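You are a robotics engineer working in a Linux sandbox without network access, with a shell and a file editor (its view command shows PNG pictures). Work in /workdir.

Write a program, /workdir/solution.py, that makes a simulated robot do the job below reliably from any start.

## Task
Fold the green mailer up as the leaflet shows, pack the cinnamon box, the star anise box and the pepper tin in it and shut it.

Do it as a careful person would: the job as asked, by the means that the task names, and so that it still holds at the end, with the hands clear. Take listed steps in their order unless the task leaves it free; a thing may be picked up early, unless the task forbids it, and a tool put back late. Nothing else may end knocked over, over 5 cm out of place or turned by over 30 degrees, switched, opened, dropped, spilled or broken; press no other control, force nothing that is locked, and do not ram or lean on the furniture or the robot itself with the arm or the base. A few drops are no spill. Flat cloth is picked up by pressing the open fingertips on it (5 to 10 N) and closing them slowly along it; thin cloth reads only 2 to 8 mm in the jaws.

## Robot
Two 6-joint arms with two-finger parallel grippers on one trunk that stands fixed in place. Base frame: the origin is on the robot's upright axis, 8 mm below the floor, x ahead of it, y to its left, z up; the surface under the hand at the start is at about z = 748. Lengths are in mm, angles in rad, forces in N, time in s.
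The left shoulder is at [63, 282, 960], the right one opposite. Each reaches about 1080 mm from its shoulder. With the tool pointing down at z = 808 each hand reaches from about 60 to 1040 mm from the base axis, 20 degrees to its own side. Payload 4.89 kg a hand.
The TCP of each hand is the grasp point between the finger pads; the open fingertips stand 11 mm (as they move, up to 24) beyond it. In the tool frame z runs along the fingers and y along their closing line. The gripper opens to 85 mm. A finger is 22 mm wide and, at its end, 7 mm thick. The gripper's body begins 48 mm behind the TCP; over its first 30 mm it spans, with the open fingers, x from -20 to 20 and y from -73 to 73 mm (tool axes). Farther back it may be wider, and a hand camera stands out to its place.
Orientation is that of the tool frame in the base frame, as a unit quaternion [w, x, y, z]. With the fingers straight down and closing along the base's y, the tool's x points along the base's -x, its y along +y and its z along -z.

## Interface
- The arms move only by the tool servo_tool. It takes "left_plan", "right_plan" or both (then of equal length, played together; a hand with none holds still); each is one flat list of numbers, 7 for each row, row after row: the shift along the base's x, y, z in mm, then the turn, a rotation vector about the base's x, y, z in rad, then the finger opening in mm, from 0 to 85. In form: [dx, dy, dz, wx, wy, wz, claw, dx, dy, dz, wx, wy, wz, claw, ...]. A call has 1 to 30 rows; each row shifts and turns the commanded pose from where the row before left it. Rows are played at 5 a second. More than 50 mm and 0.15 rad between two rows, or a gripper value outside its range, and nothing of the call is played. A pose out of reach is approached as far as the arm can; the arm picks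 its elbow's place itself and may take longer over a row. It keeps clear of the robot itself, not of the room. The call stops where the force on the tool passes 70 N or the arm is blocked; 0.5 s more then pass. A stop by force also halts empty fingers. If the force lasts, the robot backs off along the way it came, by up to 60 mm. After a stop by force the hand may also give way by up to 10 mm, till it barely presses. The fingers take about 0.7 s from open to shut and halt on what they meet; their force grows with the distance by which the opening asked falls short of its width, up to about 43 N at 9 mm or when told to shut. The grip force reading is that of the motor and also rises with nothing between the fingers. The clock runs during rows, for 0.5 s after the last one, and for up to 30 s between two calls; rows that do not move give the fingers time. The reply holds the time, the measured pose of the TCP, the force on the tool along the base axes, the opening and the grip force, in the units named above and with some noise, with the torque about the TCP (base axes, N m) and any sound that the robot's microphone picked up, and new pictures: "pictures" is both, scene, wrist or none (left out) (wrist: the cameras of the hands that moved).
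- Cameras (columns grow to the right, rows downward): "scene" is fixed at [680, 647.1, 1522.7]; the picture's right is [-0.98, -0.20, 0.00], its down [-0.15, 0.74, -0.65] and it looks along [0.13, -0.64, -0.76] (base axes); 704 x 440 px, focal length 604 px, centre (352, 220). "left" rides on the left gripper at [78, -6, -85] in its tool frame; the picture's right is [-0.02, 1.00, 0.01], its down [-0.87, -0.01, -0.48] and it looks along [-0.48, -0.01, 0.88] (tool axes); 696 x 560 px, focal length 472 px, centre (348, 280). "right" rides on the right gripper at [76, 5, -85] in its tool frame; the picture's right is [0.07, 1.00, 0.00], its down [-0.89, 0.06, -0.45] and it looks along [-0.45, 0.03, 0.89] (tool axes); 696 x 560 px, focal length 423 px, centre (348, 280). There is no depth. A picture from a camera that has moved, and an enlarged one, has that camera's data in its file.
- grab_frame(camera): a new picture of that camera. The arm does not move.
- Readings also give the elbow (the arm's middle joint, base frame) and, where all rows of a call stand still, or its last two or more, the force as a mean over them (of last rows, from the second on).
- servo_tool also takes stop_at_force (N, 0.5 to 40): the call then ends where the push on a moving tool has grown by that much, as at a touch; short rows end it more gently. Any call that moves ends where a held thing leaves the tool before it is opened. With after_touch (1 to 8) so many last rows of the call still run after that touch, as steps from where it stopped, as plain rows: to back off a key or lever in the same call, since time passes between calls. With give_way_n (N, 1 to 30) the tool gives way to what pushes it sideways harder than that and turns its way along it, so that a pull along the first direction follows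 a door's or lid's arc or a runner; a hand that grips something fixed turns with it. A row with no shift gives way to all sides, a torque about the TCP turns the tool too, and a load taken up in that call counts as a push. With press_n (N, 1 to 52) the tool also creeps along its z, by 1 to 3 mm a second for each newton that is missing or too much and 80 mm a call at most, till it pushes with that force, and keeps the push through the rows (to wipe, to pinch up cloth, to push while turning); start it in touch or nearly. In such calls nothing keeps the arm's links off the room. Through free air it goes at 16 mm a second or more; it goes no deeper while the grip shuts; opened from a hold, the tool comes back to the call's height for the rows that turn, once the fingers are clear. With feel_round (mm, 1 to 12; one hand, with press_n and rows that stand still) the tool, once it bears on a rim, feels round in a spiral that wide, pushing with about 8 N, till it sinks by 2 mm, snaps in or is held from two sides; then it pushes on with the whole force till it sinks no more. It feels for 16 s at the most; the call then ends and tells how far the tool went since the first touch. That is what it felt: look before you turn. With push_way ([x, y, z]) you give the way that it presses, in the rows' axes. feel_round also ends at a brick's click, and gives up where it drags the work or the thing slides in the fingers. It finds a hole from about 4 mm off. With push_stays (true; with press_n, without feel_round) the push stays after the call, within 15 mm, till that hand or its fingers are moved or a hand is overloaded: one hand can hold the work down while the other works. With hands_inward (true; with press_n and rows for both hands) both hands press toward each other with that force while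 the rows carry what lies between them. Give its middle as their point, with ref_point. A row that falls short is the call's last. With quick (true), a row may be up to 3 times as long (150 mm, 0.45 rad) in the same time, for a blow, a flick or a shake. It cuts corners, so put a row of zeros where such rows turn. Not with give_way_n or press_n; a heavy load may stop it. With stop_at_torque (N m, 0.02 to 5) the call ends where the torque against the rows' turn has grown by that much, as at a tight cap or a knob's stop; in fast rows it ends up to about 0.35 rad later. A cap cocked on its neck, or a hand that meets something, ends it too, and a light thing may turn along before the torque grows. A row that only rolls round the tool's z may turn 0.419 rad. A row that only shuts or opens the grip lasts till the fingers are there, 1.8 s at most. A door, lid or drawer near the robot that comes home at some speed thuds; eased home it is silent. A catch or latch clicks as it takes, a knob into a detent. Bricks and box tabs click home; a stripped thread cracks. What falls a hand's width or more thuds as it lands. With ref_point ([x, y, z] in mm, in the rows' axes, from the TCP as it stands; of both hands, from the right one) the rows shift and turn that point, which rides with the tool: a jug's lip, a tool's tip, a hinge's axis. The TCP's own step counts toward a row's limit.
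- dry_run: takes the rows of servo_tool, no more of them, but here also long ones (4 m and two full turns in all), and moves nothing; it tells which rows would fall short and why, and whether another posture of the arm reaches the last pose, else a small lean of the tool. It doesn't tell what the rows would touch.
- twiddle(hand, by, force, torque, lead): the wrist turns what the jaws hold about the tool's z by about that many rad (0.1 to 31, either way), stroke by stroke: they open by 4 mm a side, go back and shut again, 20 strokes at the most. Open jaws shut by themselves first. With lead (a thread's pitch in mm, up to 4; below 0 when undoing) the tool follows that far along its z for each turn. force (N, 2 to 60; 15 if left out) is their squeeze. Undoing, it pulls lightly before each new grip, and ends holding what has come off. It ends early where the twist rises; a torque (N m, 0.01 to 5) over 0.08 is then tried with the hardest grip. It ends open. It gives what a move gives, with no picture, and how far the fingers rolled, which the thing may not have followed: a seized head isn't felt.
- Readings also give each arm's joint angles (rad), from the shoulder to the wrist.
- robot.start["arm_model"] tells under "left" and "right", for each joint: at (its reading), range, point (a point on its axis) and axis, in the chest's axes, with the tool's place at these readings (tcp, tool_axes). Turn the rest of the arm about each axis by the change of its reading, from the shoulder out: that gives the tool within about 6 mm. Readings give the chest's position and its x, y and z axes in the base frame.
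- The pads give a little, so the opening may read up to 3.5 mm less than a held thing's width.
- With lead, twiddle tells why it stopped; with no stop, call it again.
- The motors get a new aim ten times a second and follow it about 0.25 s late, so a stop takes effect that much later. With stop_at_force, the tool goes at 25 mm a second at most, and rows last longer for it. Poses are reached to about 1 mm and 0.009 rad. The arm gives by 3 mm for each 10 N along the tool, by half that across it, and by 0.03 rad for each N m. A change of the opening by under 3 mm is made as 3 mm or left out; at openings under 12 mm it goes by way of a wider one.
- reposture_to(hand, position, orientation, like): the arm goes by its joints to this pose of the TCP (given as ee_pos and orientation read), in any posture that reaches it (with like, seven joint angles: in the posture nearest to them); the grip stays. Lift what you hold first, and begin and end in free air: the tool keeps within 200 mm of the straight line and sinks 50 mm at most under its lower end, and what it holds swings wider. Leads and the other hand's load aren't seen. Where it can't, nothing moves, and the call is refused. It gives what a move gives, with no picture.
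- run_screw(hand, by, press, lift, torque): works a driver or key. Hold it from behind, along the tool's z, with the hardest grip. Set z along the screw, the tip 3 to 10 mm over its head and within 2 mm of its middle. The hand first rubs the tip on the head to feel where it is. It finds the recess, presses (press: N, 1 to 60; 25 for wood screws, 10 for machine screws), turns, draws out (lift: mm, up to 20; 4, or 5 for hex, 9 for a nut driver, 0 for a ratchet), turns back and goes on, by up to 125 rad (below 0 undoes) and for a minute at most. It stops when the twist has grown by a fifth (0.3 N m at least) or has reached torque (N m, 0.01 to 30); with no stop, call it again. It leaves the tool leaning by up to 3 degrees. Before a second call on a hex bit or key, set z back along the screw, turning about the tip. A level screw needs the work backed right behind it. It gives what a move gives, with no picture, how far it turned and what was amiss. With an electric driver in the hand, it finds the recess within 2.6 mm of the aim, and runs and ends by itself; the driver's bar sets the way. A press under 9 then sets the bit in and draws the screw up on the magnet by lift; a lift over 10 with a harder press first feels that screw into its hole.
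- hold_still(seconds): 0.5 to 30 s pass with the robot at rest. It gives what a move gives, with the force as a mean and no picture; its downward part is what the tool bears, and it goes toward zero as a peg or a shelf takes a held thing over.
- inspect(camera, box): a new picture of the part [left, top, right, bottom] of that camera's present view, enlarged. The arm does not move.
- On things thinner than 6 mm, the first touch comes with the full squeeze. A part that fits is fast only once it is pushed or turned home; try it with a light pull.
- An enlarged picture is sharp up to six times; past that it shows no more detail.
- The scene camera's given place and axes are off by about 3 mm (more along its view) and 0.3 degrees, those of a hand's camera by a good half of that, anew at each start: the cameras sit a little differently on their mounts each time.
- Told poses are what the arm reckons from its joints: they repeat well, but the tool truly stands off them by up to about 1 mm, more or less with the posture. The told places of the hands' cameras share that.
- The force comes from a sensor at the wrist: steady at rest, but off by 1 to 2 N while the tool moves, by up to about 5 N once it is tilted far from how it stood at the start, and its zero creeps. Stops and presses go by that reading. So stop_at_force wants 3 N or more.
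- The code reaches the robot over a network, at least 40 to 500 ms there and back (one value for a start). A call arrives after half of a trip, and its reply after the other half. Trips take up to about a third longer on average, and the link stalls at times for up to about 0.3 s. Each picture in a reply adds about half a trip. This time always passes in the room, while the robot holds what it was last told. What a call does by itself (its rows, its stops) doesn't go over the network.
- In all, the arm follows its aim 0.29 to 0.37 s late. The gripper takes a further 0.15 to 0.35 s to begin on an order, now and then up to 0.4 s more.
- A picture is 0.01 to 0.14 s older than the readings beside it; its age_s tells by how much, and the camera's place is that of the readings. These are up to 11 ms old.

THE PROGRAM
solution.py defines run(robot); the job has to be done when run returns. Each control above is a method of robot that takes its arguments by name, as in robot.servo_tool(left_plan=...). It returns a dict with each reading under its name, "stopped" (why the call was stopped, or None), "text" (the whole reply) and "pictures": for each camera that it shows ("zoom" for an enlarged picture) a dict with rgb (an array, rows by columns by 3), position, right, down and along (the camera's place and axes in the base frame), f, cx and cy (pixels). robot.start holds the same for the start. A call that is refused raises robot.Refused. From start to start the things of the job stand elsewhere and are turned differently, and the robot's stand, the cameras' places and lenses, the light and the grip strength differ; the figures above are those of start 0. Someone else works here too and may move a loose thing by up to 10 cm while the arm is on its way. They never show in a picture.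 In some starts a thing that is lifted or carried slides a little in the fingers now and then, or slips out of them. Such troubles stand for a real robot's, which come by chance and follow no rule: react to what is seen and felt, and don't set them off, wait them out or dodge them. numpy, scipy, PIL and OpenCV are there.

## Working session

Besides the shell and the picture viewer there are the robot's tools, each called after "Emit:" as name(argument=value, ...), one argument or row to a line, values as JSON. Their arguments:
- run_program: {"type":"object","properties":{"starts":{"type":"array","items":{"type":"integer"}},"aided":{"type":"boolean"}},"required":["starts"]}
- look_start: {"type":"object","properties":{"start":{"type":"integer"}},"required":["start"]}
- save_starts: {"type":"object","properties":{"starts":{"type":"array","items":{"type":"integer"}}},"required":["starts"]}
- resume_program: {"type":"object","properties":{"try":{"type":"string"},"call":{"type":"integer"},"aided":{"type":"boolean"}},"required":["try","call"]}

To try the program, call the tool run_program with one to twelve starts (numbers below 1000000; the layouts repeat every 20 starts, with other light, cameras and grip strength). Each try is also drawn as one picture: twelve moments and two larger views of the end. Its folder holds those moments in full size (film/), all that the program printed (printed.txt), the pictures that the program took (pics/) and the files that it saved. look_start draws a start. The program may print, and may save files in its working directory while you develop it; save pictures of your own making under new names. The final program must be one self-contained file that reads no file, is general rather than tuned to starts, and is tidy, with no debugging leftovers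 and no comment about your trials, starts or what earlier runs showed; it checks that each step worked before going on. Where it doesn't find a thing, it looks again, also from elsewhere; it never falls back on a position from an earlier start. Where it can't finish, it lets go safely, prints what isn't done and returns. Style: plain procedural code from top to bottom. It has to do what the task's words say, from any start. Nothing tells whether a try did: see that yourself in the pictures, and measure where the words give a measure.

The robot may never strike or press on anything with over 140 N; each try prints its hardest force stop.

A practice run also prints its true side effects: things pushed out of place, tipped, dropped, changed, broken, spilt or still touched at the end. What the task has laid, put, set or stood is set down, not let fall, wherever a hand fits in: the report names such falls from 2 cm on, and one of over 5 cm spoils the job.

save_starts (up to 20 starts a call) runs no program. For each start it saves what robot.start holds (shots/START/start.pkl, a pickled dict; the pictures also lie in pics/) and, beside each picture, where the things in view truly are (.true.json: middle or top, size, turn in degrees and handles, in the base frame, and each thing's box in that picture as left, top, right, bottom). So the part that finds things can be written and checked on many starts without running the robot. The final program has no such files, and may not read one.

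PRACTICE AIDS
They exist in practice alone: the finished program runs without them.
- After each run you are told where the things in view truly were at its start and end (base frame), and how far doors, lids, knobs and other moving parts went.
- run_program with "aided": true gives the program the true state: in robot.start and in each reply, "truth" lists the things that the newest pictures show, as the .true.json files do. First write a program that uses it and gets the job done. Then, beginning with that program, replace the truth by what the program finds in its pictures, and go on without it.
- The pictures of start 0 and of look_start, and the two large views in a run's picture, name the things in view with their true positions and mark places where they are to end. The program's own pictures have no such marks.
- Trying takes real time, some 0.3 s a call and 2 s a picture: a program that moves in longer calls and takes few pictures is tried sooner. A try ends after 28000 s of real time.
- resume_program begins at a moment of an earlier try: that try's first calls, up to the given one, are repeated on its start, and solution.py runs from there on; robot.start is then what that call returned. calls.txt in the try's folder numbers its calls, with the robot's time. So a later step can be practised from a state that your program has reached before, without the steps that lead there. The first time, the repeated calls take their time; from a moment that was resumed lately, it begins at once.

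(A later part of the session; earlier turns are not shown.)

View /workdir/dev/v.png

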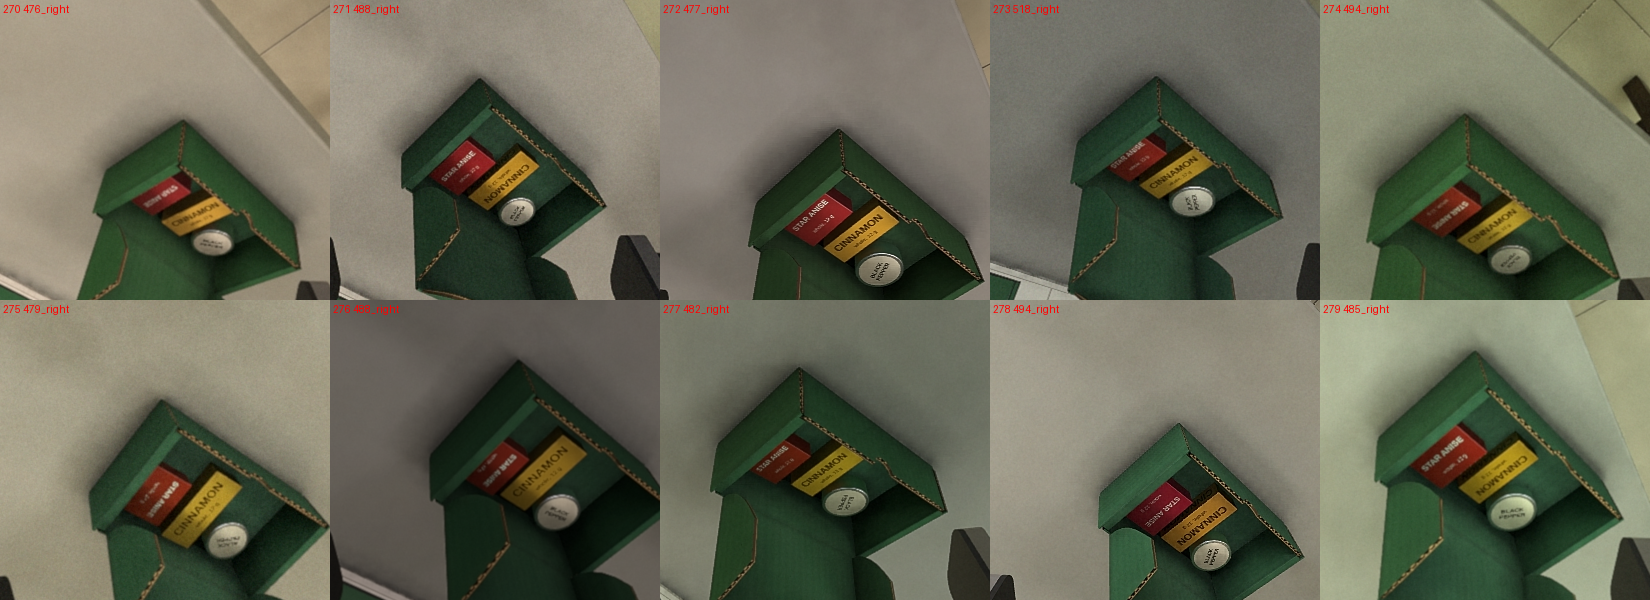

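```bash
cd /workdir && cat src/a_head.py src/b_motion.py
```

```text
"""Folds the green mailer as its leaflet shows, packs the three spices in it and shuts it.

Most places are given in the mailer's frame: its origin lies on the table under the middle of the
base, X points to the right, Y toward the lid and Z up. The base is 2a long and 2b wide, the walls
are H high. A side s is 1 for right and -1 for left. Lengths are in mm, angles in degrees.
A pose is (TCP position, tool axes, opening) in the robot's base frame.
"""
import re

import cv2
import numpy as np
from scipy.spatial.transform import Rotation

X, Y, Z = np.eye(3)
SIDES = {1: 'right', -1: 'left'}
HINGES = ['front wall', 'back wall', 'lid', 'tuck flap'] + [
    f'{side} {part}' for side in SIDES.values()
    for part in ('front ear', 'back ear', 'outer wall', 'wall top', 'inner wall', 'lid wing')]
WINGS = {s: f'{side} lid wing' for s, side in SIDES.items()}
ANISE, TIN, CINNAMON = 'star anise box', 'pepper tin', 'cinnamon box'
LOOKS = {ANISE: ('red', 52, 40), TIN: ('bright', 46, 46), CINNAMON: ('yellow', 75, 30)}
MOUNTING = {(side, k): spread for side in SIDES.values() for k, spread in enumerate([2, 2, 3, 0.2, 0.2, 0.2])}
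BLANK = {'x': 30, 'y': 30, 'yaw': 10, 'a': 8, 'b': 5, 'H': 5, **MOUNTING}
FINGERTIPS = np.array([[x * i, y * j, z] for x, y, z in ((11, 6.5, 0), (6.5, 12.5, -7))
                       for i in (1, -1) for j in (1, -1)])

link = {}    # the robot, its last reply and what it has heard
aim = {}     # the commanded pose of each hand
holds = {}   # for a hand that holds the mailer down, its height and its force before it pressed
box = {}     # the mailer's place, sizes and hinge angles, and the hand cameras' mounting errors
site = {}    # where the mailer is to stand while it is folded
spices = {}  # the place and size of each spice
table = {}   # the first pictures of the table, and points that are known to lie on it


# ---------------------------------------------------------------- geometry

def unit(v):
    return np.asarray(v, float) / np.linalg.norm(v)


def cs(angle):
    """Cosine and sine."""
    return np.cos(np.radians(angle)), np.sin(np.radians(angle))


def toward(s, angle):
    """The direction that rises by an angle from pointing out to a side."""
    return cs(angle)[0] * s * X + cs(angle)[1] * Z


def rot(axis, angle):
    return cv2.Rodrigues(axis * np.radians(angle))[0]


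def wrap(angle, period=360):
    return (angle + period / 2) % period - period / 2


def on_side(s, **angles):
    return {f"{SIDES[s]} {part.replace('_', ' ')}": angle for part, angle in angles.items()}


def sizes():
    return box['a'], box['b'], box['H']


def frame(thing):
    return np.array([thing['x'], thing['y'], thing['z']]), rot(Z, thing['yaw'])


def to_base(points, thing):
    origin, axes = frame(thing)
    return origin + np.asarray(points, float) @ axes.T


def from_base(points, thing):
    origin, axes = frame(thing)
    return (points - origin) @ axes


def panels(a, b, H):
    """The flat blank: name, parent, outward direction, distance of the hinge, outline."""
    wall, lid, flap, wing = a - 3.6, a - 11, a - 16.5, H - 9.5
    y1 = b + H
    y2 = y1 + 2 * b - 3.5
    y3 = y2 + H - 6
    x1, x2, x3 = a + H, a + H + 7.3, a + 2 * H + 5.2

    def across(half):
        return half + [(-x, y) for x, y in half[::-1]]

    def along(half):
        return half + [(x, -y) for x, y in half[::-1]]

    ear = np.array([(wall, b + 2), (wall + b - 5, b + 2), (wall + b - 5, y1 - 17),
                    (wall + 24, y1 - 3.5), (wall, y1 - 2)])
    result = [('base', None, Y, 0, across([(a, -b), (a, b)])),
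              ('front wall', 'base', -Y, b, across([(wall, -b), (wall, -y1)])),
              ('back wall', 'base', Y, b, across([(wall, b), (wall, y1)])),
              ('lid', 'back wall', Y, y1, across([(lid, y1), (lid, y2)])),
              ('tuck flap', 'lid', Y, y2, across([(flap, y2), (flap, y3 - 20), (flap - 20, y3)]))]
    for s, side in SIDES.items():
        for part, parent, hinge, outline in (
                ('front ear', 'front wall', wall, ear * [1, -1]),
                ('back ear', 'back wall', wall, ear),
                ('lid wing', 'lid', lid, [(lid, y1), (lid + 8, y1 + 15), (lid + 20, y1 + 28),
                                          (lid + wing, y1 + wing), (lid + wing, y2 - 23), (lid, y2 - 6)]),
                ('outer wall', 'base', a, along([(a, b + 1.3), (x1, b + 1.3)])),
                ('wall top', f'{side} outer wall', x1, along([(x1, b - 2.7), (x2, b - 2.7)])),
                ('inner wall', f'{side} wall top', x2, along([(x2, b - 2.7), (x3, b - 6)]))):
            result.append((f'{side} {part}', parent, s * X, hinge, np.multiply(outline, [s, 1])))
    return result


def mailer_faces(mailer):
    """The outlines of the card's panels in the base frame, folded by the hinge angles."""
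    origin, axes = frame(mailer)
    placed, faces = {None: (origin + 1.5 * Z, axes)}, []
    for name, parent, out, distance, outline in panels(mailer['a'], mailer['b'], mailer['H']):
        origin, axes = placed[parent]
        folded = axes @ rot(np.array([out[1], -out[0], 0]), mailer.get(name, 0))
        placed[name] = origin + (axes - folded) @ out * distance, folded
        faces.append(placed[name][0] + outline @ folded[:, :2].T)
    return faces


def carton_faces(carton):
    half = [carton['length'] / 2, carton['width'] / 2, carton['height']]
    corners = to_base([np.multiply((x, y, z), half) for z in (0, 1)
                       for x, y in ((1, 1), (1, -1), (-1, -1), (-1, 1))], carton)
    return [corners[4:]] + [corners[[i, (i + 1) % 4, (i + 1) % 4 + 4, i + 4]] for i in range(4)]


def tin_faces(tin):
    c, n = cs(np.arange(0, 360, 15))
    return [to_base(np.c_[c, n, 0 * c] * tin['width'] / 2 + tin['height'] * Z, tin)]


# ---------------------------------------------------------------- moving

def call(control, **arguments):
    reply = link['reply'] = getattr(link['robot'], control)(**arguments)
    link['clicks'] += len(re.findall(r'heard:.*click', reply['text']))
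    return reply


def reading(s, name):
    return np.array(link['reply'][f'{SIDES[s]}_{name}'], float)


def measured(s):
    axes = Rotation.from_quat(np.roll(reading(s, 'orientation'), -1)).as_matrix()
    return reading(s, 'ee_pos'), axes, float(np.clip(reading(s, 'gripper_width'), 0, 85))


def force(s):
    return reading(s, 'ft_force') @ frame(box)[1]


def finger_length(opening):
    """How far the fingertips stand beyond the TCP."""
    return np.sqrt(57.5 ** 2 - (opening / 2 - 5.5) ** 2) - 33


def fingertips(s):
    """Where the middle between a hand's fingertips is, in the mailer's frame."""
    position, axes, opening = measured(s)
    return from_base(position + axes[:, 2] * finger_length(opening), box)


def from_shoulder(s, place):
    """The way, seen from above, from the upright axis of an arm to a place."""
    return (place - [60, -s * 420, 0]) * [1, 1, 0]


def strain(s, pose):
    """How far a pose takes the wrist too near to the arm's upright axis or too far from it."""
    distance = np.linalg.norm(from_shoulder(s, pose[0] - 245 * pose[1][:, 2]))
    return max(300 - distance, distance - 885, 0)


def tool(s, out, back, camera):
    """Tool axes of a hand that leans outward and backward, its camera outside (0) or in front (-90)."""
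    z = -unit([s * np.tan(np.radians(out)), np.tan(np.radians(back)), 1])
    c, n = cs(camera)
    x = Rotation.align_vectors([z], [-Z])[0].apply([s * c, n, 0])
    return np.column_stack([x, np.cross(z, x), z])


def at(tips, axes, opening=0, thing=box):
    """The pose that puts the middle between the fingertips at a place in a thing's frame."""
    axes = frame(thing)[1] @ axes
    return to_base(tips, thing) - axes[:, 2] * finger_length(opening), axes, opening


def viewing(s, target, distance, camera=-90, out=0, back=25):
    """The pose from which a hand's camera looks at a point of the base frame; far points are seen aslant."""
    axes = rot(Z, -90) @ tool(s, out, back - np.interp(target[0], [450, 900], [0, 30]), camera)
    return target - axes @ ([77, 0, -85] + distance * np.array([-0.47, 0, 0.88])), axes, 85


def shifted(s, shift):
    return aim[s][0] + frame(box)[1] @ shift, aim[s][1], aim[s][2]


def opened(s, opening):
    return aim[s][0], aim[s][1], opening


def extent(axes, direction):
    """How far the shut fingertips reach in a direction."""
    return (FINGERTIPS @ (direction @ axes)).max()


def behind(hinge, flat, upright, angle, radius, axes):
    """The pose in which the shut fingertips touch the back of a panel folded by an angle."""
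    c, n = cs(angle)
    way = c * upright - n * flat
    tips = hinge + radius * (c * flat + n * upright) - way * (1.5 + extent(axes, way))
    tips[2] = max(tips[2], 1.5 + extent(axes, -Z))
    return at(tips, axes)


def move(ways, step=45, wait=0, carrying=False, restarts=5, **options):
    """Takes one hand or both through their poses, in rows of at most step mm, then waits some rows.
    Gives False where an awaited touch or the loss of a carried thing has cut the way short."""
    ways = {s: way if isinstance(way, list) else [way] for s, way in ways.items()}
    rows, last = [], {s: aim[s] for s in ways}
    for leg in range(max(map(len, ways.values()))):
        goal = {s: way[min(leg, len(way) - 1)] for s, way in ways.items()}
        change = {s: np.r_[goal[s][0] - last[s][0], Rotation.from_matrix(goal[s][1] @ last[s][1].T).as_rotvec()]
                  for s in ways}
        count = 1 + int(max(max(np.linalg.norm(c[:3]) / step, np.linalg.norm(c[3:]) / 0.14) for c in change.values()))
        rows += [(leg, {s: [*change[s] / count, goal[s][2]] for s in ways})] * count
        last = goal
    rows += [(leg, {s: [0] * 6 + [last[s][2]] for s in ways})] * wait
    for first in range(0, len(rows), 30):
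        part = rows[first:first + 30]
        reply = call('servo_tool', **{f'{SIDES[s]}_plan': [float(v) for _, row in part for v in row[s]] for s in ways},
                     **options)
        stopped = reply['stopped']
        if not stopped and 'out of reach' not in reply['text']:
            continue
        remaining = {s: [aim[s]] for s in SIDES}
        for s in SIDES:
            aim[s] = measured(s)[:2] + (last.get(s, aim[s])[2],)
        if stopped and 'left the tool' in stopped and restarts:
            if carrying:
                return False
            leg = part[:int(re.search(r'row (\d+)', stopped + ' row 30')[1])][-1][0]
            remaining.update({s: way[min(leg, len(way) - 1):] for s, way in ways.items()})
            return move(remaining, step, wait, restarts=restarts - 1, **options)
        if stopped and 'stop_at_force' in options:
            return False
        if stopped or max(np.linalg.norm(aim[s][0] - last[s][0]) for s in ways) > 20:
            raise RuntimeError(stopped or 'a pose is out of reach')
        return True
    aim.update(last)
    for s, (height, unloaded) in holds.items():
        if measured(s)[0][2] < height - 4.5 and force(s)[2] < unloaded + 3:
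            raise RuntimeError('the mailer slipped in the fingers')
    return True


def snapshots(sides):
    return [picture for s in sides for picture in pictures_of(link['robot'].grab_frame(camera=SIDES[s]))]


def press(places, newtons):
    """Presses fingertips on the flat card; places holds (x, y, tool axes, opening) for each hand."""
    move({s: at([x, y, 9 + extent(axes, -Z)], axes, opening) for s, (x, y, axes, opening) in places.items()},
         step=25, wait=2)
    unloaded = {s: force(s)[2] for s in places}
    depth = dict.fromkeys(places, min(12, 5 + newtons / 4))
    for _ in range(5):
        move({s: shifted(s, -depth[s] * Z) for s in places}, step=2, wait=2)
        missing = {s: newtons + unloaded[s] - force(s)[2] for s in places}
        if max(missing.values()) < 3:
            return
        depth = {s: np.clip(missing[s] / 2.8, 0, 10) for s in places}
    if max(missing.values()) > newtons / 2:
        raise RuntimeError('the fingers found nothing to press on')


def prise(s, hinge, out, length, axes, newtons, angle):
    """Lifts a flat panel by pushing on its cut edge while the other hand holds the card against that."""
    def edge(fold, radius, lower=3):
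        c, n = cs(fold)
        return at(hinge + (radius * c + 1.5 * n + 11) * out + (radius * n - 1.5 * c - lower) * Z, axes)

    move({s: at(hinge + (length + 17) * out + 6 * Z, axes)}, step=25, wait=2)
    unloaded = force(s)
    move({s: [edge(0, length + 6, -1.2), edge(0, length + 1, -1.2), edge(0, length + 1)]}, step=1.5)
    depth, more = 0, 4
    for _ in range(6):
        depth += more
        move({s: edge(0, length - depth), -s: shifted(-s, 0.8 * more * out)}, step=2, wait=2)
        missing = newtons - (force(s) - unloaded) @ out
        if missing < 2:
            break
        more = min(4, missing / 3.5)
    move({s: [edge(fold, length - depth + 3 * cs(fold)[1]) for fold in np.linspace(0, angle, 9)[1:]]}, step=4, wait=2)
    move({s: [edge(angle, length + 8), edge(angle - 10, length + 18)], -s: shifted(-s, -0.8 * depth * out)}, step=6)


def withdraw():
    """Sets down and lets go of whatever is held, and draws both hands back as far as they will go."""
    order = sorted(SIDES, key=lambda s: s in holds)
    holds.clear()
    for s in order:
        try:
            if reading(s, 'gripper_width') > aim[s][2] + 1.2 > 20:
                move({s: shifted(s, -fingertips(s)[2] * Z)}, step=5, stop_at_force=4)
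            if fingertips(s)[2] < 2 * box['H'] + 2 * box['b']:
                move({s: opened(s, min(measured(s)[2] + 25, 85))}, wait=3)
                move({s: (aim[s][0] - 70 * measured(s)[1][:, 2], *aim[s][1:])}, step=10, wait=2)
        except (RuntimeError, link['robot'].Refused) as trouble:
            print(f'Trouble in drawing the {SIDES[s]} hand back: {trouble}')
        aim[s] = measured(s)[:2] + (aim[s][2],)


def rise(sides, height):
    move({s: shifted(s, max(height - fingertips(s)[2], 0) * Z) for s in sides}, step=15)
```

```bash
cd /workdir && cat src/f_fold.py src/g_run.py
```

```text
# ---------------------------------------------------------------- folding

def prise_front_wall(attempt):
    """Lays the blank square and lifts its front wall far enough for a finger to get under it."""
    a, b, H = sizes()
    holder, finger = tool(-1, 40, 0, 0), tool(1, 0, 0, -90)
    slide_to_site()
    move({-1: at([15, 10, 70], holder), 1: at([25, -b - H - 17, 70], finger)})
    press({-1: (20, 10, holder, 0)}, 50)
    prise(1, np.array([25, -b, 1.5]), -Y, H, finger, 34 + 3 * attempt, 60)


def at_front_wall(y, z, opening=0):
    return at([35, y - box['b'], z], tool(1, 15, 0, 0), opening)


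def scoop_front_wall():
    """Gets a finger under the half raised front wall, stands the wall up and pinches it."""
    H = box['H']
    move({1: at_front_wall(15 - H, H + 30, 60)})
    move({1: [at_front_wall(y, z, 60) for y, z in ((20 - H, 12), (35 - H, 14), (0, H - 27))]}, step=10)
    move({1: at_front_wall(0, H - 27)}, wait=4)


def release_front_wall():
    """Follows the front wall as it springs back, so that it doesn't push the mailer away."""
    H = box['H']
    move({1: [at_front_wall(-opening / 2, H - 27, opening) for opening in (12, 24, 36, 48, 60)]}, step=6, wait=1)
    move({1: at_front_wall(-30, H + 30, 60)}, step=20)


def crease_back_wall(attempt):
    """Holds the back wall down and swings the base up by the front wall, so that the lid comes off the table."""
    a, b, H = sizes()
    holder = tool(-1, 40, 5, 0)

    def swung(angles, drawn=0):
        return [at_front_wall(2 * b * (1 - c) - drawn, H - 27 + 2 * b * n) for c, n in map(cs, angles)]

    move({-1: at([-45, b + H - 18, 25], holder)})
    press({-1: (-45, b + H - 18, holder, 0)}, 40)
    scoop_front_wall()
    move({1: swung(range(10, 61, 10))}, step=10)
    call('hold_still', seconds=4 + 5 * attempt)
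    move({1: swung([50, 40, 32])}, step=10)
    move({-1: shifted(-1, 30 * Z)}, step=10)
    move({-1: [at([-70, b + H - 18, 140], holder), at([-110, 0, 160], holder)]})
    move({1: swung([32, 20, 10], 30) + swung([0])}, step=12)


def under_wing(s, angle, aside=0):
    """The pose in which a finger pushes the lid, and with it the back wall, by a wing."""
    a, b, H = sizes()
    return behind(np.array([s * (a + H - 43 + aside), b, 1.5]), Y, Z, angle, H + 62, tool(s, 50, 0, -90))


def raise_lid(attempt):
    """Pushes the lid up by a wing. While the lid is low it would tip the base up, so that is held all the time."""
    holder, flat = tool(-1, 30, -5, -90), box['back wall'] < 14
    if flat:
        crease_back_wall(attempt)
    move({-1: at([-60, 0, 110], holder)})
    press({-1: (-55, 0, holder, 0)}, 35)
    if flat:
        release_front_wall()
    move({1: [at([box['a'] + 80, 0, 110], tool(1, 50, 0, -90)), under_wing(1, 15, 40)]})
    move({1: [under_wing(1, angle) for angle in range(15, 91, 15)]}, step=12)
    call('hold_still', seconds=5)
    move({1: [under_wing(1, angle) for angle in (75, 60, 40)] + [under_wing(1, 40, 50)]}, step=20)


def make_room(attempt):
    """With the lid up, a mailer that lies too near the robot for the hands can go nearer to the leaflet."""
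    if not attempt:
        site['x'] += outward()
    if away_from(site):
        holder = tool(-1, 40, 0, 0)
        move({-1: at([-box['a'] - 30, 0, 100], holder)})
        press({-1: (-box['a'] - 30, 0, holder, 0)}, 30)
        scoop_front_wall()
        rise([-1], 60)
        box.update(site)
        move({1: at_front_wall(0, box['H'] - 26)}, step=8)
        release_front_wall()


def hold_left_side():
    a, b, H = sizes()
    holder = tool(-1, 30, 0, 0)
    move({-1: at([-a - H - 25, 0, 100], holder, 66)})
    press({-1: (-a - H - 25, 0, holder, 66)}, 45)


def stand_back_wall(attempt):
    """Card springs back by almost half, so the wall is bent far over and held there."""
    a, b, H = sizes()

    def over(angles):
        return [behind(np.array([30, b, 1.5]), Y, Z, angle, H - 10, tool(1, 25, 0, -90)) for angle in angles]

    hold_left_side()
    move({1: [at([a + 80, 0, 110], tool(1, 50, 0, -90)), under_wing(1, 32, 45), under_wing(1, 32)]})
    move({1: [under_wing(1, angle) for angle in range(40, 131, 15)] + over([137, 148, 156])}, step=12, wait=2)
    call('hold_still', seconds=15 + 5 * attempt)
    move({1: over([145, 130, 115]) + [under_wing(1, 100), under_wing(1, 85), under_wing(1, 80, 50)]}, step=20)


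def stand_front_wall(attempt):
    """Like the back wall, the front wall is bent far over so that it stays upright."""
    a, b, H = sizes()

    def before(angle, radius=H - 14):
        return behind(np.array([-35, -b, 1.5]), -Y, Z, angle, radius, tool(1, 20, -15, -90))

    hold_left_side()
    move({1: [before(50, H + 60), before(25, H + 20)]})
    move({1: [before(35, H - 4)] + [before(angle) for angle in range(45, 151, 15)]}, step=7, wait=2)
    call('hold_still', seconds=15 + 5 * attempt)
    move({1: [before(angle) for angle in range(150, 74, -15)] + [before(70, H + 30)]}, step=12)


def hold_front_wall(s, middle=False, goal=site):
    """Pinches the front wall upright, brings the mailer back to its site and presses it on the table."""
    a, b, H = sizes()
    axes, x, z = (tool(s, 20, 0, 0), 0, H - 25) if middle else (tool(s, 42, 0, 0), s * (a - 56), H - 15)
    approach = ([x, -b - 30, H + 40], [x, -b - 2, H + 20], [x, -b - 2, z])
    move({s: [at(tips, axes, 30 if middle else 50) for tips in approach]}, step=30, wait=1)
    move({s: at([x, -b, z], axes)}, wait=4)
    if reading(s, 'gripper_width') < 1.5:
        raise RuntimeError('the front wall is not between the fingers')
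    if away_from(goal):
        box.update(goal)
        move({s: at([x, -b, z + 1], axes)}, step=6)
    holds[s] = measured(s)[0][2], force(s)[2]
    move({s: at([x, -b, z - (6 if middle else 9)], axes)}, step=2, wait=1)


def let_go(s):
    """Takes the pressure off the front wall and lets go of it."""
    height, _ = holds.pop(s)
    move({s: shifted(s, (height - 1 - aim[s][0][2]) * Z)}, step=4)
    move({s: opened(s, 30)}, wait=3)
    move({s: [shifted(s, 30 * Z), shifted(s, [0, -30, 35])]}, step=20)


def fold_ear(attempt, s, end):
    """Sweeps an ear of the back wall (end 1) or the front wall (end -1) round, flat against its wall."""
    a, b, H = sizes()

    def sweep(angle, radius=b - 20, height=0):
        if end > 0:
            axes = tool(s, np.interp(angle, [80, 140], [60, 15]), np.interp(angle, [30, 90], [0, -27]), -90)
            height += np.interp(angle, [50, 110, 160], [11, 24, 7])
        else:
            axes = tool(s, 15, np.interp(angle, [100, 150], [0, 8]), -90)
            height += 15
        hinge = np.array([s * (a - 3.6), end * b, height + extent(axes, -Z)])
        return behind(hinge, s * X, -end * Y, angle, radius, axes)

    move({s: [sweep(10 * end, b + 45, 60), sweep(-15, b + 40, 10), sweep(-50, b + 25), sweep(-52)]})
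    move({s: [sweep(angle) for angle in (*range(-30, 151, 20), 165, 179 + 5 * end)]}, step=8, wait=5 + 10 * attempt)
    move({s: [sweep(angle) for angle in (150, 125, 100, 75)] + [sweep(70, height=H + 10)]}, step=15)


def fold_ears(attempt, s):
    hold_front_wall(-s)
    for end, ear in ((1, 'back ear'), (-1, 'front ear')):
        if box[f'{SIDES[s]} {ear}'] < 80 or end < 0:
            fold_ear(attempt, s, end)
    let_go(-s)


def prise_side(attempt, s):
    """Lifts a side's inner wall far enough for the fingers to pinch it."""
    a, b, H = sizes()
    finger = tool(s, 0, 0, 0)
    hold_front_wall(-s)
    move({s: at([s * (a + 2 * H + 22), -25, H + 10], finger)})
    prise(s, np.array([s * (a + H + 7.3), -25, 1.5]), s * X, H - 2.1, finger, 22 + 2 * attempt, 58)
    let_go(-s)


def raise_side(attempt, s):
    """Pinches the inner wall and swings the outer wall up by it."""
    a, b, H = sizes()

    def on_inner(wall, bend, radius, opening):
        """The fingers round the inner wall, which is bent by one angle while the outer wall stands at another."""
        tips = s * a * X + 1.5 * Z + H * toward(s, wall) + 7.3 * toward(s, wall + 8) + radius * toward(s, wall + bend)
        return at(np.maximum(tips, [-np.inf, 0, 19]), tool(s, min(90 - wall - bend, 45), -10, -90), opening)

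    start, bent = np.clip([box[f'{SIDES[s]} {wall} wall'] for wall in ('outer', 'inner')], [0, 20], [42, 55])
    hold_front_wall(-s)
    move({s: [on_inner(start, 60 - start, H + 70, 30), on_inner(start, bent, H + 25, 30)]})
    move({s: [on_inner(start, bent, H - 16, 30), on_inner(start, 45 - start / 4, H - 24, 30)]}, step=6)
    move({s: on_inner(start, 45 - start / 4, H - 24, 0)}, wait=4)
    move({s: [on_inner(wall, 45 - wall / 4, H - 24, 0) for wall in np.linspace(start, 80, 9)[1:]]}, step=8, wait=10)
    move({s: [on_inner(wall, 27, H - 24, 0) for wall in (70, 60, 50, 42)]}, step=12)
    move({s: opened(s, 30)}, wait=3)
    move({s: on_inner(42, 27, H + 25, 30)}, step=20)
    let_go(-s)


def roll_side(attempt, s):
    """Stands a side wall up, rolls its inner wall over the ears and squeezes it till its tab clicks home.
    The back wall is first set just short of upright, so that neither its ear nor the wing is in the way."""
    a, b, H = sizes()
    out, upright = s * X, tool(s, 0, -16, -90)

    def inner(wall, angle, radius, opening):
        """A finger behind the inner wall, which points at an angle while the outer wall stands at another."""
        axes, way = upright, toward(s, angle + 90)
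        inward = -axes[:, 1] * np.sign(axes[:, 1] @ out)
        tips = a * out + 1.5 * Z + H * toward(s, wall) + 7.3 * toward(s, min(0.4 * wall + 0.6 * angle, 180))
        tips += radius * toward(s, angle) - inward * opening / 2
        tips -= way * (1.5 + max(0, 6.5 * inward @ way, (12.5 * inward - 7 * axes[:, 2]) @ way))
        tips[2] = max(tips[2], 2 + extent(axes, -Z))
        return at(tips, axes, opening)

    def outer(angle, radius):
        return behind(a * out + 1.5 * Z, out, Z, angle, radius, tool(s, np.clip(90 - angle, 0, 40), -16, -90))

    def at_rim(x, z, opening=0):
        return at([s * (a + x), 0, H + z], upright, opening)

    hold_front_wall(-s)
    move({s: [at([s * (a + 80), 0, 110], tool(s, 50, 0, -90)), under_wing(s, 58, 45), under_wing(s, 58)]})
    box['back wall'] = 89
    move({s: [under_wing(s, angle) for angle in (70, 82, 89)]}, step=12, wait=3)
    move({s: [under_wing(s, 80), under_wing(s, 78, 45)]}, step=12)
    move({s: [outer(35, 2 * H + 30), outer(18, 2 * H), outer(22, H + 15)]}, step=25)
    move({s: [outer(angle, H) for angle in (30, 45, 60, 75)] + [outer(90, H + 8)]}, step=8, wait=1)
    box.update(on_side(s, wall_top=50))
    move({s: [at_rim(2.5, 15), at_rim(-6.5, 9), at_rim(-8.5, 2.5), at_rim(-7.5, -6)]}, step=4, wait=5)
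    move({s: [at_rim(-7, 5), at_rim(10, 16), at_rim(48, 18), inner(40, 105, 24, 60)]}, step=12, wait=2)
    move({s: [inner(*place, 60) for place in ((48, 125, 24), (70, 152, 26), (90, 175, 30), (90, 200, 34))]},
         step=7, wait=1)
    move({s: [inner(90, angle, 34, 34 * cs(angle - 180)[0] + 10.3 + play)
              for angle, play in ((205, 10), (210, 3), (220, 1), (230, 1))]}, step=4)
    clicks = link['clicks']
    move({s: [inner(90, 240, 35, 28.5), at_rim(-11.5, -38, 26), at_rim(-10.5, 12 - H, 24)]}, step=5)
    for opening in (19, 14, 10.5, 5):
        if link['clicks'] == clicks:
            move({s: at_rim(1.5 - max(opening, 10.3) / 2, 12 - H, opening)}, wait=7)
    if link['clicks'] == clicks:
        move({s: [shifted(s, -18 * Z), shifted(s, -2 * Z)]}, step=2)
    move({s: opened(s, 30)}, wait=4)
    rise([s], H + 25)
    move({s: at_rim(-4, 10)}, step=5, wait=2)
    move({s: at_rim(-4, -4 if link['clicks'] > clicks else -9)}, step=2, wait=3)
    rise([s], H + 25)
    let_go(-s)
    box.update({'front wall': 90, 'back wall': 90}, **on_side(s, wall_top=90, inner_wall=90, back_ear=90, front_ear=90))


def fold_wing(attempt, s):
    """Sweeps a wing round with one finger, then squeezes it against the lid."""
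    a, b, H = sizes()
    axes = tool(s, 65, 0, 0)
    front_finger = FINGERTIPS[FINGERTIPS[:, 1] * axes[1, 1] < 0]

    def sweep(angle, radius=H - 22):
        c, n = cs(angle)
        way = -c * Y - n * s * X
        tips = np.array([s * (a - 11), b + (H - 4) / 2, H + 54]) + radius * (c * s * X - n * Y)
        reach = max((front_finger @ (way @ axes)).max(), 11 * abs(axes[:, 0] @ way))
        return at(tips - way * (1.5 + reach), axes, H - 4)

    def squeeze(x, y, opening):
        return at([s * (a - x), b - y, H + 54], axes, opening)

    hold_front_wall(-s, middle=True)
    move({s: [sweep(0, H + 23), sweep(-25, H + 23), sweep(-30)]})
    move({s: [sweep(angle) for angle in (-10, 15, 40, 65, 90, 110)] + [squeeze(36, 12, 36)]}, step=7)
    move({s: [squeeze(40, 5, 18), squeeze(40, 2, 0)]}, step=3, wait=2 + 5 * attempt)
    move({s: [squeeze(36, 12, 36), sweep(100), sweep(60), sweep(30, H + 23)]}, step=9)
    let_go(-s)


def fold_wings(attempt):
    """Folds each wing that would land on the rim."""
    for s, wing in WINGS.items():
        if box[wing] <= 86:
            fold_wing(attempt, s)
            box[wing] = 100
            look(wing)


def flap_frame(opening, fold):
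    """The tuck flap's hinge and axes (Z along it, Y outward) with the lid open and the flap folded so far."""
    a, b, H = sizes()
    c, n = cs(opening)
    return np.array([0, b - (2 * b - 3.5) * c, H + 1.5 + (2 * b - 3.5) * n]), rot(X, 90 - opening + fold)


def fold_flap(attempt):
    """Pinches the tuck flap and folds it while the lid leans back, which keeps the wrist off the table."""
    a, b, H = sizes()
    pinch = tool(1, 45, 0, 0)

    def holding_flap(opening, fold, jaws=0, away=0):
        hinge, axes = flap_frame(opening, fold)
        return at(hinge + axes @ ([a - 52, 0, H - 34] - away * pinch[:, 2]), axes @ pinch, jaws)

    bent = np.clip(box['tuck flap'], 0, 55)
    hold_front_wall(-1)
    move({1: [at([a + 90, 0, H + 2 * b + 60], pinch, 50), holding_flap(90, bent, 50, 70), holding_flap(90, bent, 50)]},
         step=25, wait=1)
    move({1: holding_flap(90, bent)}, wait=4)
    move({1: [holding_flap(*angles) for angles in np.linspace([90, bent], [130, 100], 6)[1:]]}, step=8, wait=3)
    call('hold_still', seconds=8)
    move({1: [holding_flap(110, 65), holding_flap(85, 55)]}, step=10, wait=1)
    move({1: holding_flap(85, 55, 40)}, wait=3)
    move({1: holding_flap(85, 55, 40, 60)}, step=15)
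    let_go(-1)


def shut_lid(attempt):
    """One hand backs the mailer; the other straddles lid and flap, tucks the flap in and presses the lid home.
    If the lid has stayed up at a first try, the wings and the mailer's place are put right before the next."""
    a, b, H = sizes()
    upright, backing = tool(1, 0, 0, 0), tool(-1, 45, 22, -45)

    def on_flap(opening, fold, radius):
        hinge, axes = flap_frame(opening, fold)
        return hinge + axes @ [0, 1.5, radius]

    def leading(opening, fold, radius=30):
        return at(on_flap(opening, fold, radius) + 29 * Y, upright, 58)

    def straddling(opening, fold, radius):
        front, rear = on_flap(opening, fold, radius), on_flap(opening, 0, -36)
        _, run, climb = rear - front
        return at((front + rear) / 2, tool(1, 0, -np.degrees(np.arctan2(climb, run)), 0), np.hypot(run, climb))

    if attempt and box['lid'] < 20:
        look(*WINGS.values())
        fold_wings(attempt)
        hold_front_wall(-1)
        let_go(-1)
        look()
    y = b + 1.5 + extent(backing, -Y)
    move({1: [at([a + 40, 40, 2 * H + 2 * b + 25], upright, 58), leading(90, 10, 50), leading(92, 40)],
          -1: at([-a - 90, y + 25, H], backing)})
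    unloaded = force(1)[2]
    move({1: [leading(92, 60, 28), leading(80, 75), leading(68, 82), leading(50, 85)]}, step=6)
    move({-1: [at([5, y + 25, H - 15], backing), at([5, y - 3.5, H - 15], backing)]}, step=20)
    tucked = np.degrees(np.arcsin((H - 25) / (2 * b - 3.5)))
    way = [straddling(opening, fold, H - below) for opening, fold, below in
           ((44, 100, 26), (38, 118, 24), (31, 122, 24), (24, 115, 28), (tucked, tucked + 93, 32))]
    for pose in way + [at(on_flap(opening, 0, -36) - 21 * Y, upright, 42) for opening in (13, 6, 0, -4)]:
        if force(1)[2] < unloaded + 22:
            move({1: pose}, step=4, wait=3)
    call('hold_still', seconds=3)
    if fingertips(1)[2] > H + 5:
        move({1: opened(1, 85)}, wait=4)
        raise RuntimeError('the lid did not go down to the rim')
    move({1: shifted(1, 60 * Z), -1: shifted(-1, 25 * Y)}, step=8)
    move({1: shifted(1, [80, 0, 40]), -1: shifted(-1, [-60, 0, 100])})


# ---------------------------------------------------------------- the job

def prepare(attempt):
    """Finds everything and clears the spices out of the way."""
    survey()
    look()
    for name in LOOKS:
        if not find_spice(name, table['pictures']) and not seek(name):
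            raise RuntimeError(f'the {name} was not found')
    table['points'] = np.vstack([face for thing in (box, *spices.values()) for face in thing['faces'](thing)])
    choose_site()
    for name in sorted(LOOKS, key=lambda name: -abs(spices[name]['y'])):
        put_aside(name)


def steps():
    """Each step's title, the hinge angles that it is to leave, its action and that action's arguments."""
    return [
        ('find the mailer and the spices', {}, prepare),
        ('lift the front wall', {'front wall': 30}, prise_front_wall),
        ('raise the lid', {'back wall': 48, 'front wall': 47}, raise_lid),
        ('make room for the hands', {}, make_room),
        ('stand the back up', {'back wall': 90, 'left back ear': -25, 'right back ear': -25}, stand_back_wall),
        ('stand the front up', {'front wall': 83, 'left front ear': -15, 'right front ear': -15}, stand_front_wall),
        *[(f'fold the {SIDES[s]} ears in', {'back wall': 70, **on_side(s, back_ear=90, front_ear=84)}, fold_ears, s)
          for s in (1, -1)],
        *[step for s in (-1, 1) for step in (
            (f'lift the {SIDES[s]} side', on_side(s, inner_wall=25), prise_side, s),
            (f'raise the {SIDES[s]} side', on_side(s, outer_wall=44, inner_wall=24), raise_side, s),
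            (f'roll and lock the {SIDES[s]} side', on_side(s, outer_wall=90), roll_side, s))],
        *[(f'pack the {name}', {}, pack, name) for name in (ANISE, TIN, CINNAMON)],
        ('fold the right wing', {WINGS[1]: 100}, fold_wing, 1),
        ('fold the tuck flap', {'tuck flap': 52}, fold_flap),
        ('fold both wings in', dict.fromkeys(WINGS.values(), 100), fold_wings),
        ('shut the lid', {'lid': 90, 'tuck flap': 90}, shut_lid)]


def achieve(title, angles, action, *arguments):
    """Tries a step till the mailer looks as it should."""
    for attempt in range(3):
        try:
            action(attempt, *arguments)
            finished = True
        except (RuntimeError, link['robot'].Refused) as trouble:
            print(f'Trouble in trying to {title}: {trouble}')
            withdraw()
            finished = False
        box.update(angles)
        look(*angles)
        if finished and all(box[hinge] > angle - 14 for hinge, angle in angles.items() if angle > 0):
            return
    raise RuntimeError(f'the tries to {title} failed')


def run(robot):
    link.update(robot=robot, reply=robot.start, clicks=0)
    aim.update({s: measured(s) for s in SIDES})
    remaining = steps()
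    try:
        while remaining:
            achieve(*remaining[0])
            remaining.pop(0)
    except (RuntimeError, robot.Refused) as trouble:
        print(f'Stopped, since {trouble}. Not done:', ', '.join(step[0] for step in remaining))
        withdraw()
```

```bash
cd /workdir; for n in 273 274; do grep -n -i "stop" runs/088_start$n/calls.txt | cut -c1-250 | head; done; head -c 1500 runs/088_start273/calls.txt; cat dev/probe.py; cat dev/probe2.py
```

```text
1 3.2 s servo_tool
2 3.5 s grab_frame
3 4.2 s grab_frame
4 8.6 s servo_tool
5 9.0 s grab_frame
6 9.5 s grab_frame
7 12.9 s servo_tool
8 13.2 s grab_frame
9 13.8 s grab_frame
10 19.7 s servo_tool
11 23.6 s servo_tool
12 27.5 s servo_tool
13 30.1 s servo_tool
14 31.6 s servo_tool
15 34.4 s servo_tool
16 34.7 s grab_frame
17 35.3 s grab_frame
18 40.5 s servo_tool
19 44.0 s servo_tool
20 44.4 s grab_frame
21 47.1 s servo_tool
22 47.4 s grab_frame
23 50.5 s servo_tool
24 53.3 s servo_tool
25 55.6 s servo_tool
26 57.5 s servo_tool
27 60.8 s servo_tool
28 63.0 s servo_tool
29 66.1 s servo_tool
30 66.5 s grab_frame
31 69.8 s servo_tool
32 70.1 s grab_frame
33 75.8 s servo_tool
34 76.1 s grab_frame
35 79.2 s servo_tool
36 81.8 s servo_tool
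37 83.9 s servo_tool
38 89.1 s servo_tool
39 91.8 s servo_tool
40 93.8 s servo_tool
41 97.1 s servo_tool
42 97.5 s grab_frame
43 99.0 s servo_tool
44 101.9 s servo_tool
45 102.3 s grab_frame
46 102.8 s grab_frame
47 106.9 s servo_tool
48 109.8 s servo_tool
49 112.6 s servo_tool
50 113.9 s servo_tool
51 116.0 s servo_tool
52 119.0 s servo_tool
53 119.3 s grab_frame
54 119.8 s grab_frame
55 123.0 s servo_tool
56 124.9 s servo_tool
57 127.7 s servo_tool
58 130.3 s servo_tool
59 132.3 s servo_tool
60 135.2 s servo_tool
61 138.7 s servo_tool
62 140.6 s servo_tool
63 142.4 s servo_tool
64 144.1 s servo_tool
65 148.8 s servo_tool
66 151.0 s servo_tool
67 154.0 s servo_tool
68 156.7 s servo_tool
69 157.0 s grab_frame
70 157.6 s grab_frame
71 160.6 s servo_tdef run(robot):
    r=robot.grab_frame(camera='scene'); s=robot.start
    ab=lambda n:''.join(w[0] for w in n.replace('green mailer ','').split())
    print([round(v) for v in s.get('left_ee_pos',[])],[round(v) for v in s.get('right_ee_pos',[])],s.get('left_gripper_width'),s.get('left_ft_force'),s.get('right_ft_force'))
    print([(t['centre'],t['yaw']) for t in r['truth'] if t['name']=='green mailer'],' '.join('%s=%.0f'%(ab(t['name']),t['now']) for t in r['truth'] if 'now' in t))
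def run(robot):
    s=robot.start; T={}
    for c in ('scene','left','right'): T.update({t['name']:t for t in robot.grab_frame(camera=c)['truth']})
    ab=lambda n:''.join(w[0] for w in n.replace('green mailer ','').split())
    print([round(v) for v in s.get('right_ee_pos',[])],s.get('left_ft_force'),s.get('right_ft_force'))
    print([(n[:6],t['centre'],t['yaw'],t.get('size')) for n,t in T.items() if 'now' not in t and 'leaflet' not in n and 'centre' in t],' '.join('%s=%.0f'%(ab(n),t['now']) for n,t in T.items() if 'now' in t))
```

```bash
cd /workdir && for n in 273 274 275; do echo == $n; awk '{printf "%s:%s:%s ", $1,$2,substr($4,1,4)} /hold_still/{c++; print ""} c==3{exit}' runs/088_start$n/calls.txt | cut -c1-3000 | awk '{n=split($0,a," "); s=""; for(i=(n>32?n-32:1);i<=n;i++) s=s" "a[i]; print s}'; done; cat dev/build.py; cat dev/hook.py; cat dev/lg.sh
```

```text
== 273
 48:109.8:serv 49:112.6:serv 50:113.9:serv 51:116.0:serv 52:119.0:serv 53:119.3:grab 54:119.8:grab 55:123.0:serv 56:124.9:serv 57:127.7:serv 58:130.3:serv 59:132.3:serv 60:135.2:serv 61:138.7:serv 62:140.6:serv 63:142.4:serv 64:144.1:serv 65:148.8:serv 66:151.0:serv 67:154.0:serv 68:156.7:serv 69:157.0:grab 70:157.6:grab 71:160.6:serv 72:162.2:serv 73:165.1:serv 74:167.5:serv 75:169.1:serv 76:172.1:serv 77:175.7:serv 78:177.7:serv 79:181.0:serv 80:185.9:hold
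 81:188.1:serv 82:189.9:serv 83:192.0:serv 84:195.0:serv 85:198.2:serv 86:200.3:serv 87:203.1:serv 88:205.5:serv 89:207.3:serv 90:208.6:serv 91:211.6:serv 92:214.6:serv 93:216.8:serv 94:219.7:serv 95:220.8:serv 96:223.6:serv 97:224.0:grab 98:224.6:grab 99:227.9:serv 100:230.1:serv 101:232.9:serv 102:235.2:serv 103:237.0:serv 104:240.6:serv 105:245.4:serv 106:251.2:hold
 107:255.1:serv 108:258.0:serv 109:261.0:serv 110:261.3:grab 111:261.9:grab 112:265.0:serv 113:267.2:serv 114:270.0:serv 115:272.0:serv 116:274.4:serv 117:278.9:serv 118:280.9:serv 119:282.7:serv 120:284.1:serv 121:288.2:serv 122:289.7:serv 123:291.1:serv 124:293.7:serv 125:294.0:grab 126:294.6:grab 127:297.5:serv 128:299.6:serv 129:302.5:serv 130:305.0:serv 131:306.8:serv 132:310.4:serv 133:317.4:serv 134:319.0:serv 135:334.8:hold
== 274
 53:110.6:serv 54:110.8:grab 55:112.0:serv 56:114.6:serv 57:114.8:grab 58:115.2:grab 59:117.8:serv 60:119.7:serv 61:122.3:serv 62:124.7:serv 63:126.5:serv 64:129.2:serv 65:132.4:serv 66:134.2:serv 67:135.8:serv 68:137.4:serv 69:138.8:serv 70:143.2:serv 71:145.2:serv 72:148.2:serv 73:150.8:serv 74:151.0:grab 75:151.3:grab 76:154.4:serv 77:155.8:serv 78:158.5:serv 79:160.7:serv 80:162.3:serv 81:165.2:serv 82:168.8:serv 83:170.6:serv 84:173.9:serv 85:178.6:hold
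 86:180.6:serv 87:182.2:serv 88:184.2:serv 89:187.0:serv 90:190.1:serv 91:192.1:serv 92:194.7:serv 93:196.9:serv 94:198.5:serv 95:199.7:serv 96:202.4:serv 97:205.0:serv 98:207.0:serv 99:209.7:serv 100:210.9:serv 101:213.5:serv 102:213.7:grab 103:214.0:grab 104:217.2:serv 105:219.2:serv 106:221.9:serv 107:224.1:serv 108:225.7:serv 109:230.0:serv 110:234.6:serv 111:240.3:hold
 112:244.0:serv 113:246.9:serv 114:249.8:serv 115:249.9:grab 116:250.3:grab 117:253.9:serv 118:255.9:serv 119:258.6:serv 120:260.4:serv 121:262.6:serv 122:266.2:serv 123:268.1:serv 124:269.7:serv 125:271.1:serv 126:274.1:serv 127:275.6:serv 128:276.9:serv 129:279.4:serv 130:279.5:grab 131:279.9:grab 132:282.5:serv 133:284.5:serv 134:288.2:serv 135:290.6:serv 136:292.5:serv 137:294.5:serv 138:298.6:serv 139:305.4:serv 140:307.0:serv 141:322.7:hold
== 275
 49:110.6:serv 50:113.7:serv 51:114.9:serv 52:117.1:serv 53:119.7:serv 54:120.1:grab 55:120.7:grab 56:123.8:serv 57:125.8:serv 58:128.6:serv 59:131.2:serv 60:133.0:serv 61:135.1:serv 62:138.5:serv 63:140.5:serv 64:142.3:serv 65:144.1:serv 66:145.7:serv 67:150.3:serv 68:153.4:serv 69:155.4:serv 70:158.2:serv 71:158.6:grab 72:159.2:grab 73:162.2:serv 74:163.8:serv 75:166.6:serv 76:168.8:serv 77:171.0:serv 78:174.7:serv 79:176.7:serv 80:180.1:serv 81:185.0:hold
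 82:187.2:serv 83:189.0:serv 84:191.2:serv 85:194.2:serv 86:197.5:serv 87:199.7:serv 88:202.5:serv 89:204.9:serv 90:208.1:serv 91:209.7:serv 92:214.1:serv 93:218.9:serv 94:224.8:hold
 95:227.7:serv 96:229.7:serv 97:232.7:serv 98:233.1:grab 99:233.7:grab 100:237.1:serv 101:239.3:serv 102:242.1:serv 103:243.9:serv 104:246.1:serv 105:249.8:serv 106:251.8:serv 107:253.6:serv 108:256.1:serv 109:259.2:serv 110:260.8:serv 111:262.2:serv 112:265.0:serv 113:265.4:grab 114:266.0:grab 115:269.0:serv 116:271.3:serv 117:274.1:serv 118:277.4:serv 119:281.3:serv 120:288.3:serv 121:289.9:serv 122:305.8:hold
"""build.py [final] | [last=<title part>] [from=<run>.<start>:<title part>] [try=k] [tries=n] [add=file]"""
import sys,glob
A=dict(a.split('=') if '=' in a else (a,1) for a in sys.argv[1:])
src=''.join(open(f).read() for f in sorted(glob.glob('/workdir/src/*.py')))
if 'final' not in A:
    res=None
    if 'from' in A:
        n,t=A['from'].split(':'); n,st=n.split('.'); d='/workdir/runs/%03d_start%s'%(int(n),st)
        res=[e for e in map(eval,open(d+'/states.txt')) if t in e[0]][int(A.get('try',0))]; print('resume',d.split('/')[-1],'call',res[2])
    if 'add' in A: src+=open(A['add']).read()
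    src+=open('/workdir/dev/hook.py').read()+'_RESUME = %r\n_LAST = %r\n_TRIES = %s\n_TABLE = %r\n'%(res,A.get('last'),A.get('tries',9),res and d+'/table.pkl')
open('/workdir/solution.py','w').write(src); compile(src,'s','exec')


# ======== development add-on
import pickle as _pk, sys as _sys, traceback as _tb
np.set_printoptions(precision=1, suppress=True, linewidth=200)
def _log(*a):
    with open('log.txt', 'a') as f: print(*a, file=f)
_T = {}; _seen = {}; _n = [0]; _ab = lambda n: ''.join(w[0] for w in n.split()); _f = lambda v: ' '.join('%.0f' % x for x in v)
def _note(r):
    for t in r.get('truth', []):
        o = _T.get(t['name'])
        if o and 'now' not in t and 'inside' not in t['name'] and 'left_ee_pos' in r and t['name'] in LOOKS:
            s = min(SIDES.values(), key=lambda s: np.linalg.norm(np.subtract(r[s + '_ee_pos'], t['centre'])))
            d = np.subtract(t['centre'], r[s + '_ee_pos']) @ Rotation.from_quat(np.roll(r[s + '_orientation'], -1)).as_matrix()
            if np.linalg.norm(np.subtract(t['centre'], o['centre'])) > 4:
                _log('  MOVED' if np.linalg.norm(d) > 110 else '. held', _n[0], t['name'][:4], _f(o['centre']), '>', _f(t['centre']), 'rel', _f(d), 'tilt', t['tilt'])
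    _T.update({t['name'].replace('green mailer ', ''): t for t in r.get('truth', [])})
_call = call
def call(control, **k):
    r = _call(control, **k); _note(r); _n[0] += 1
    fr = _sys._getframe(1)
    while fr.f_code.co_name in ('move', 'rise', 'carry'): fr = fr.f_back
    now = {_ab(n): t['now'] for n, t in sorted(_T.items()) if 'now' in t}
    ch = {a: v for a, v in now.items() if abs(v - _seen.get(a, 0)) > 1.5}; _seen.update(ch); m = _T.get('green mailer')
    o = '. %d %s:%d t=%.0f ' % (_n[0], fr.f_code.co_name, fr.f_lineno - fr.f_code.co_firstlineno, r['time'])
    o += ' '.join('%s[%s] w%.1f F[%s]' % (SIDES[s][0].upper(), _f(fingertips(s)), measured(s)[2], _f(force(s))) for s in SIDES if f'{SIDES[s]}_plan' in k or np.linalg.norm(force(s)) > 8)
    o += ' ' + ' '.join('%s=%.0f' % kv for kv in ch.items())
    if m: o += ' box %s %.0f%s' % (_f(from_base(np.array(m['centre']), box)[:2]), wrap(m['yaw'] - box['yaw']), ' tilt %d' % m['tilt'] if m['tilt'] else '')
    _log(o)
    odd = [l[:170] for l in r['text'].split('\n') if not re.match('time|left_|right_|chest|left joints|right joints|stop|hardest', l)]
    if odd: _log('  !', _n[0], fr.f_code.co_name, odd)
    if r['stopped']: _log('. !' if 'stop_at_force' in k or 'left the tool' in r['stopped'] and fr.f_code.co_name not in ('pick', 'lay_in', 'put_aside') else '  !', _n[0], fr.f_code.co_name, r['stopped'][:110])
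    return r
def snapshots(sides):
    out = []
    for s in sides:
        r = link['robot'].grab_frame(camera=SIDES[s]); _note(r); _n[0] += 1; out += pictures_of(r)
        _pk.dump(dict(box=_plain(box), spices={n: _plain(v) for n, v in spices.items()}, T=_T, pose=measured(s), by=_sys._getframe(1).f_code.co_name), open('snap%03d.pkl' % _n[0], 'wb'))
    return out
_plain = lambda d: {k: v if isinstance(v, str) else float(v) for k, v in d.items() if k != 'faces'}
def _errs():
    m = _T.get('green mailer')
    if not m: return 'at %s ' % _f([box['x'], box['y'], box['yaw']])
    e = [*from_base(np.array(m['centre']), box)[:2], wrap(m['yaw'] - box['yaw'])]
    return ' err %s ' % _f(e) * int(np.abs(e).max() > 1.5) + ' '.join('%s %.0f/%.0f' % (_ab(n), box[n], _T[n]['now']) for n in HINGES if n in _T and abs(box[n] - _T[n]['now']) > 12)
_cur = {}
def _wrap(title, step):
    def inner(attempt, *a):
        if attempt >= _TRIES: raise SystemExit
        open('states.txt', 'a').write(repr((title, attempt, _n[0], _plain(box), {n: _plain(v) for n, v in spices.items()}, _plain(site))) + '\n')
        _cur.update(n=_n[0], before=dict(_seen), name=step.__name__, a=a, attempt=attempt)
        try: step(attempt, *a)
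        except Exception as e:
            _log('  EXC', repr(e)[:110], *['%s:%d' % (f.name, f.lineno) for f in _tb.extract_tb(e.__traceback__)][1:]); raise
    return inner
_look = look
def look(*d, **k):
    try: _look(*d, **k)
    finally:
        if _sys._getframe(1).f_code.co_name == 'achieve':
            a = _cur['a']; m = _T.get('green mailer')
            ch = ' '.join('%s=%.0f' % (k, v) for k, v in _seen.items() if abs(v - _cur['before'].get(k, 0)) > 4) if _T else ' '.join('%s~%.0f' % (_ab(k), box[k]) for k in d)
            o = '%s%s%s @%d ' % (_cur['name'], ''.join(' %s' % str(x)[:4] for x in a), ' AGAIN' * _cur['attempt'], _cur['n']) + ch + ' |' + _errs()
            if _cur['name'] == 'prepare':
                _pk.dump(dict(points=table.get('points'), pictures=[{k: p[k] for k in ('rgb', 'hidden', 'camera', 'position', 'axes', 'f', 'cx', 'cy')} for p in table.get('pictures', [])[:2]]), open('table.pkl', 'wb'))
                o += ' site %s abH %s' % (_f([site.get('x', 0), site.get('y', 0)]), np.array(sizes()))
                Hs = [np.linalg.norm(np.subtract(_T[n]['pivot'], m['centre'])) for n in ('left wall top', 'right wall top') if n in _T]
                if m: o += ' off %s' % np.array([*np.array(sizes()) - [*np.array(m['size'][:2]) / 2, np.mean(Hs) - m['size'][0] / 2], box['z'] - m['foot_top_z'][0]])
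            if _cur['name'] == 'pack' and a[0] in _T:
                t = _T[a[0]]; o += ' lies %s yaw %.0f tilt %d aim %s' % (_f(np.subtract(t['centre'], m['centre']) @ rot(Z, m['yaw'])), wrap(t['yaw'] - m['yaw'] - 90, 180) * (a[0] != TIN), t['tilt'], _f(berth(a[0])[:2]))
            _log(o)
_run = run; _steps = steps
def steps():
    S = _steps()
    if _RESUME: del S[:[e[0] for e in S].index(_RESUME[0])]
    if _LAST: del S[[_LAST in e[0] for e in S].index(True) + 1:]
    return [(t, g, _wrap(t, f), *a) for t, g, f, *a in S]
def run(robot):
    _note(robot.start)
    if _RESUME:
        title, _, _n[0], b, sp, st = _RESUME; box.update(b, faces=mailer_faces); site.update(st)
        import os
        if os.path.exists(_TABLE): table.update(_pk.load(open(_TABLE, 'rb')))
        spices.update({n: dict(v, faces=tin_faces if n == TIN else carton_faces) for n, v in sp.items()})
    try: _run(robot)
    except SystemExit: pass
    except Exception: _log('  CRASH', _tb.format_exc()[-600:])
    _log('end t=%.0f' % link['reply']['time'])
# lg.sh run.start from to
d=/workdir/runs/$(printf %03d ${1%.*})_start${1#*.}; awk -v a=$2 -v b=$3 '$1=="." && $2+0>=a && $2+0<=b' $d/log.txt | sed 's/^\. //; s/ t=[0-9]*//; s/-0\b/0/g; s/\.0 F/ F/g; s/  */ /g' | cut -c1-${4:-150}
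```

```bash
cd /workdir && python3 dev/build.py "last=raise the lid" && echo ok
```

```text
ok
```

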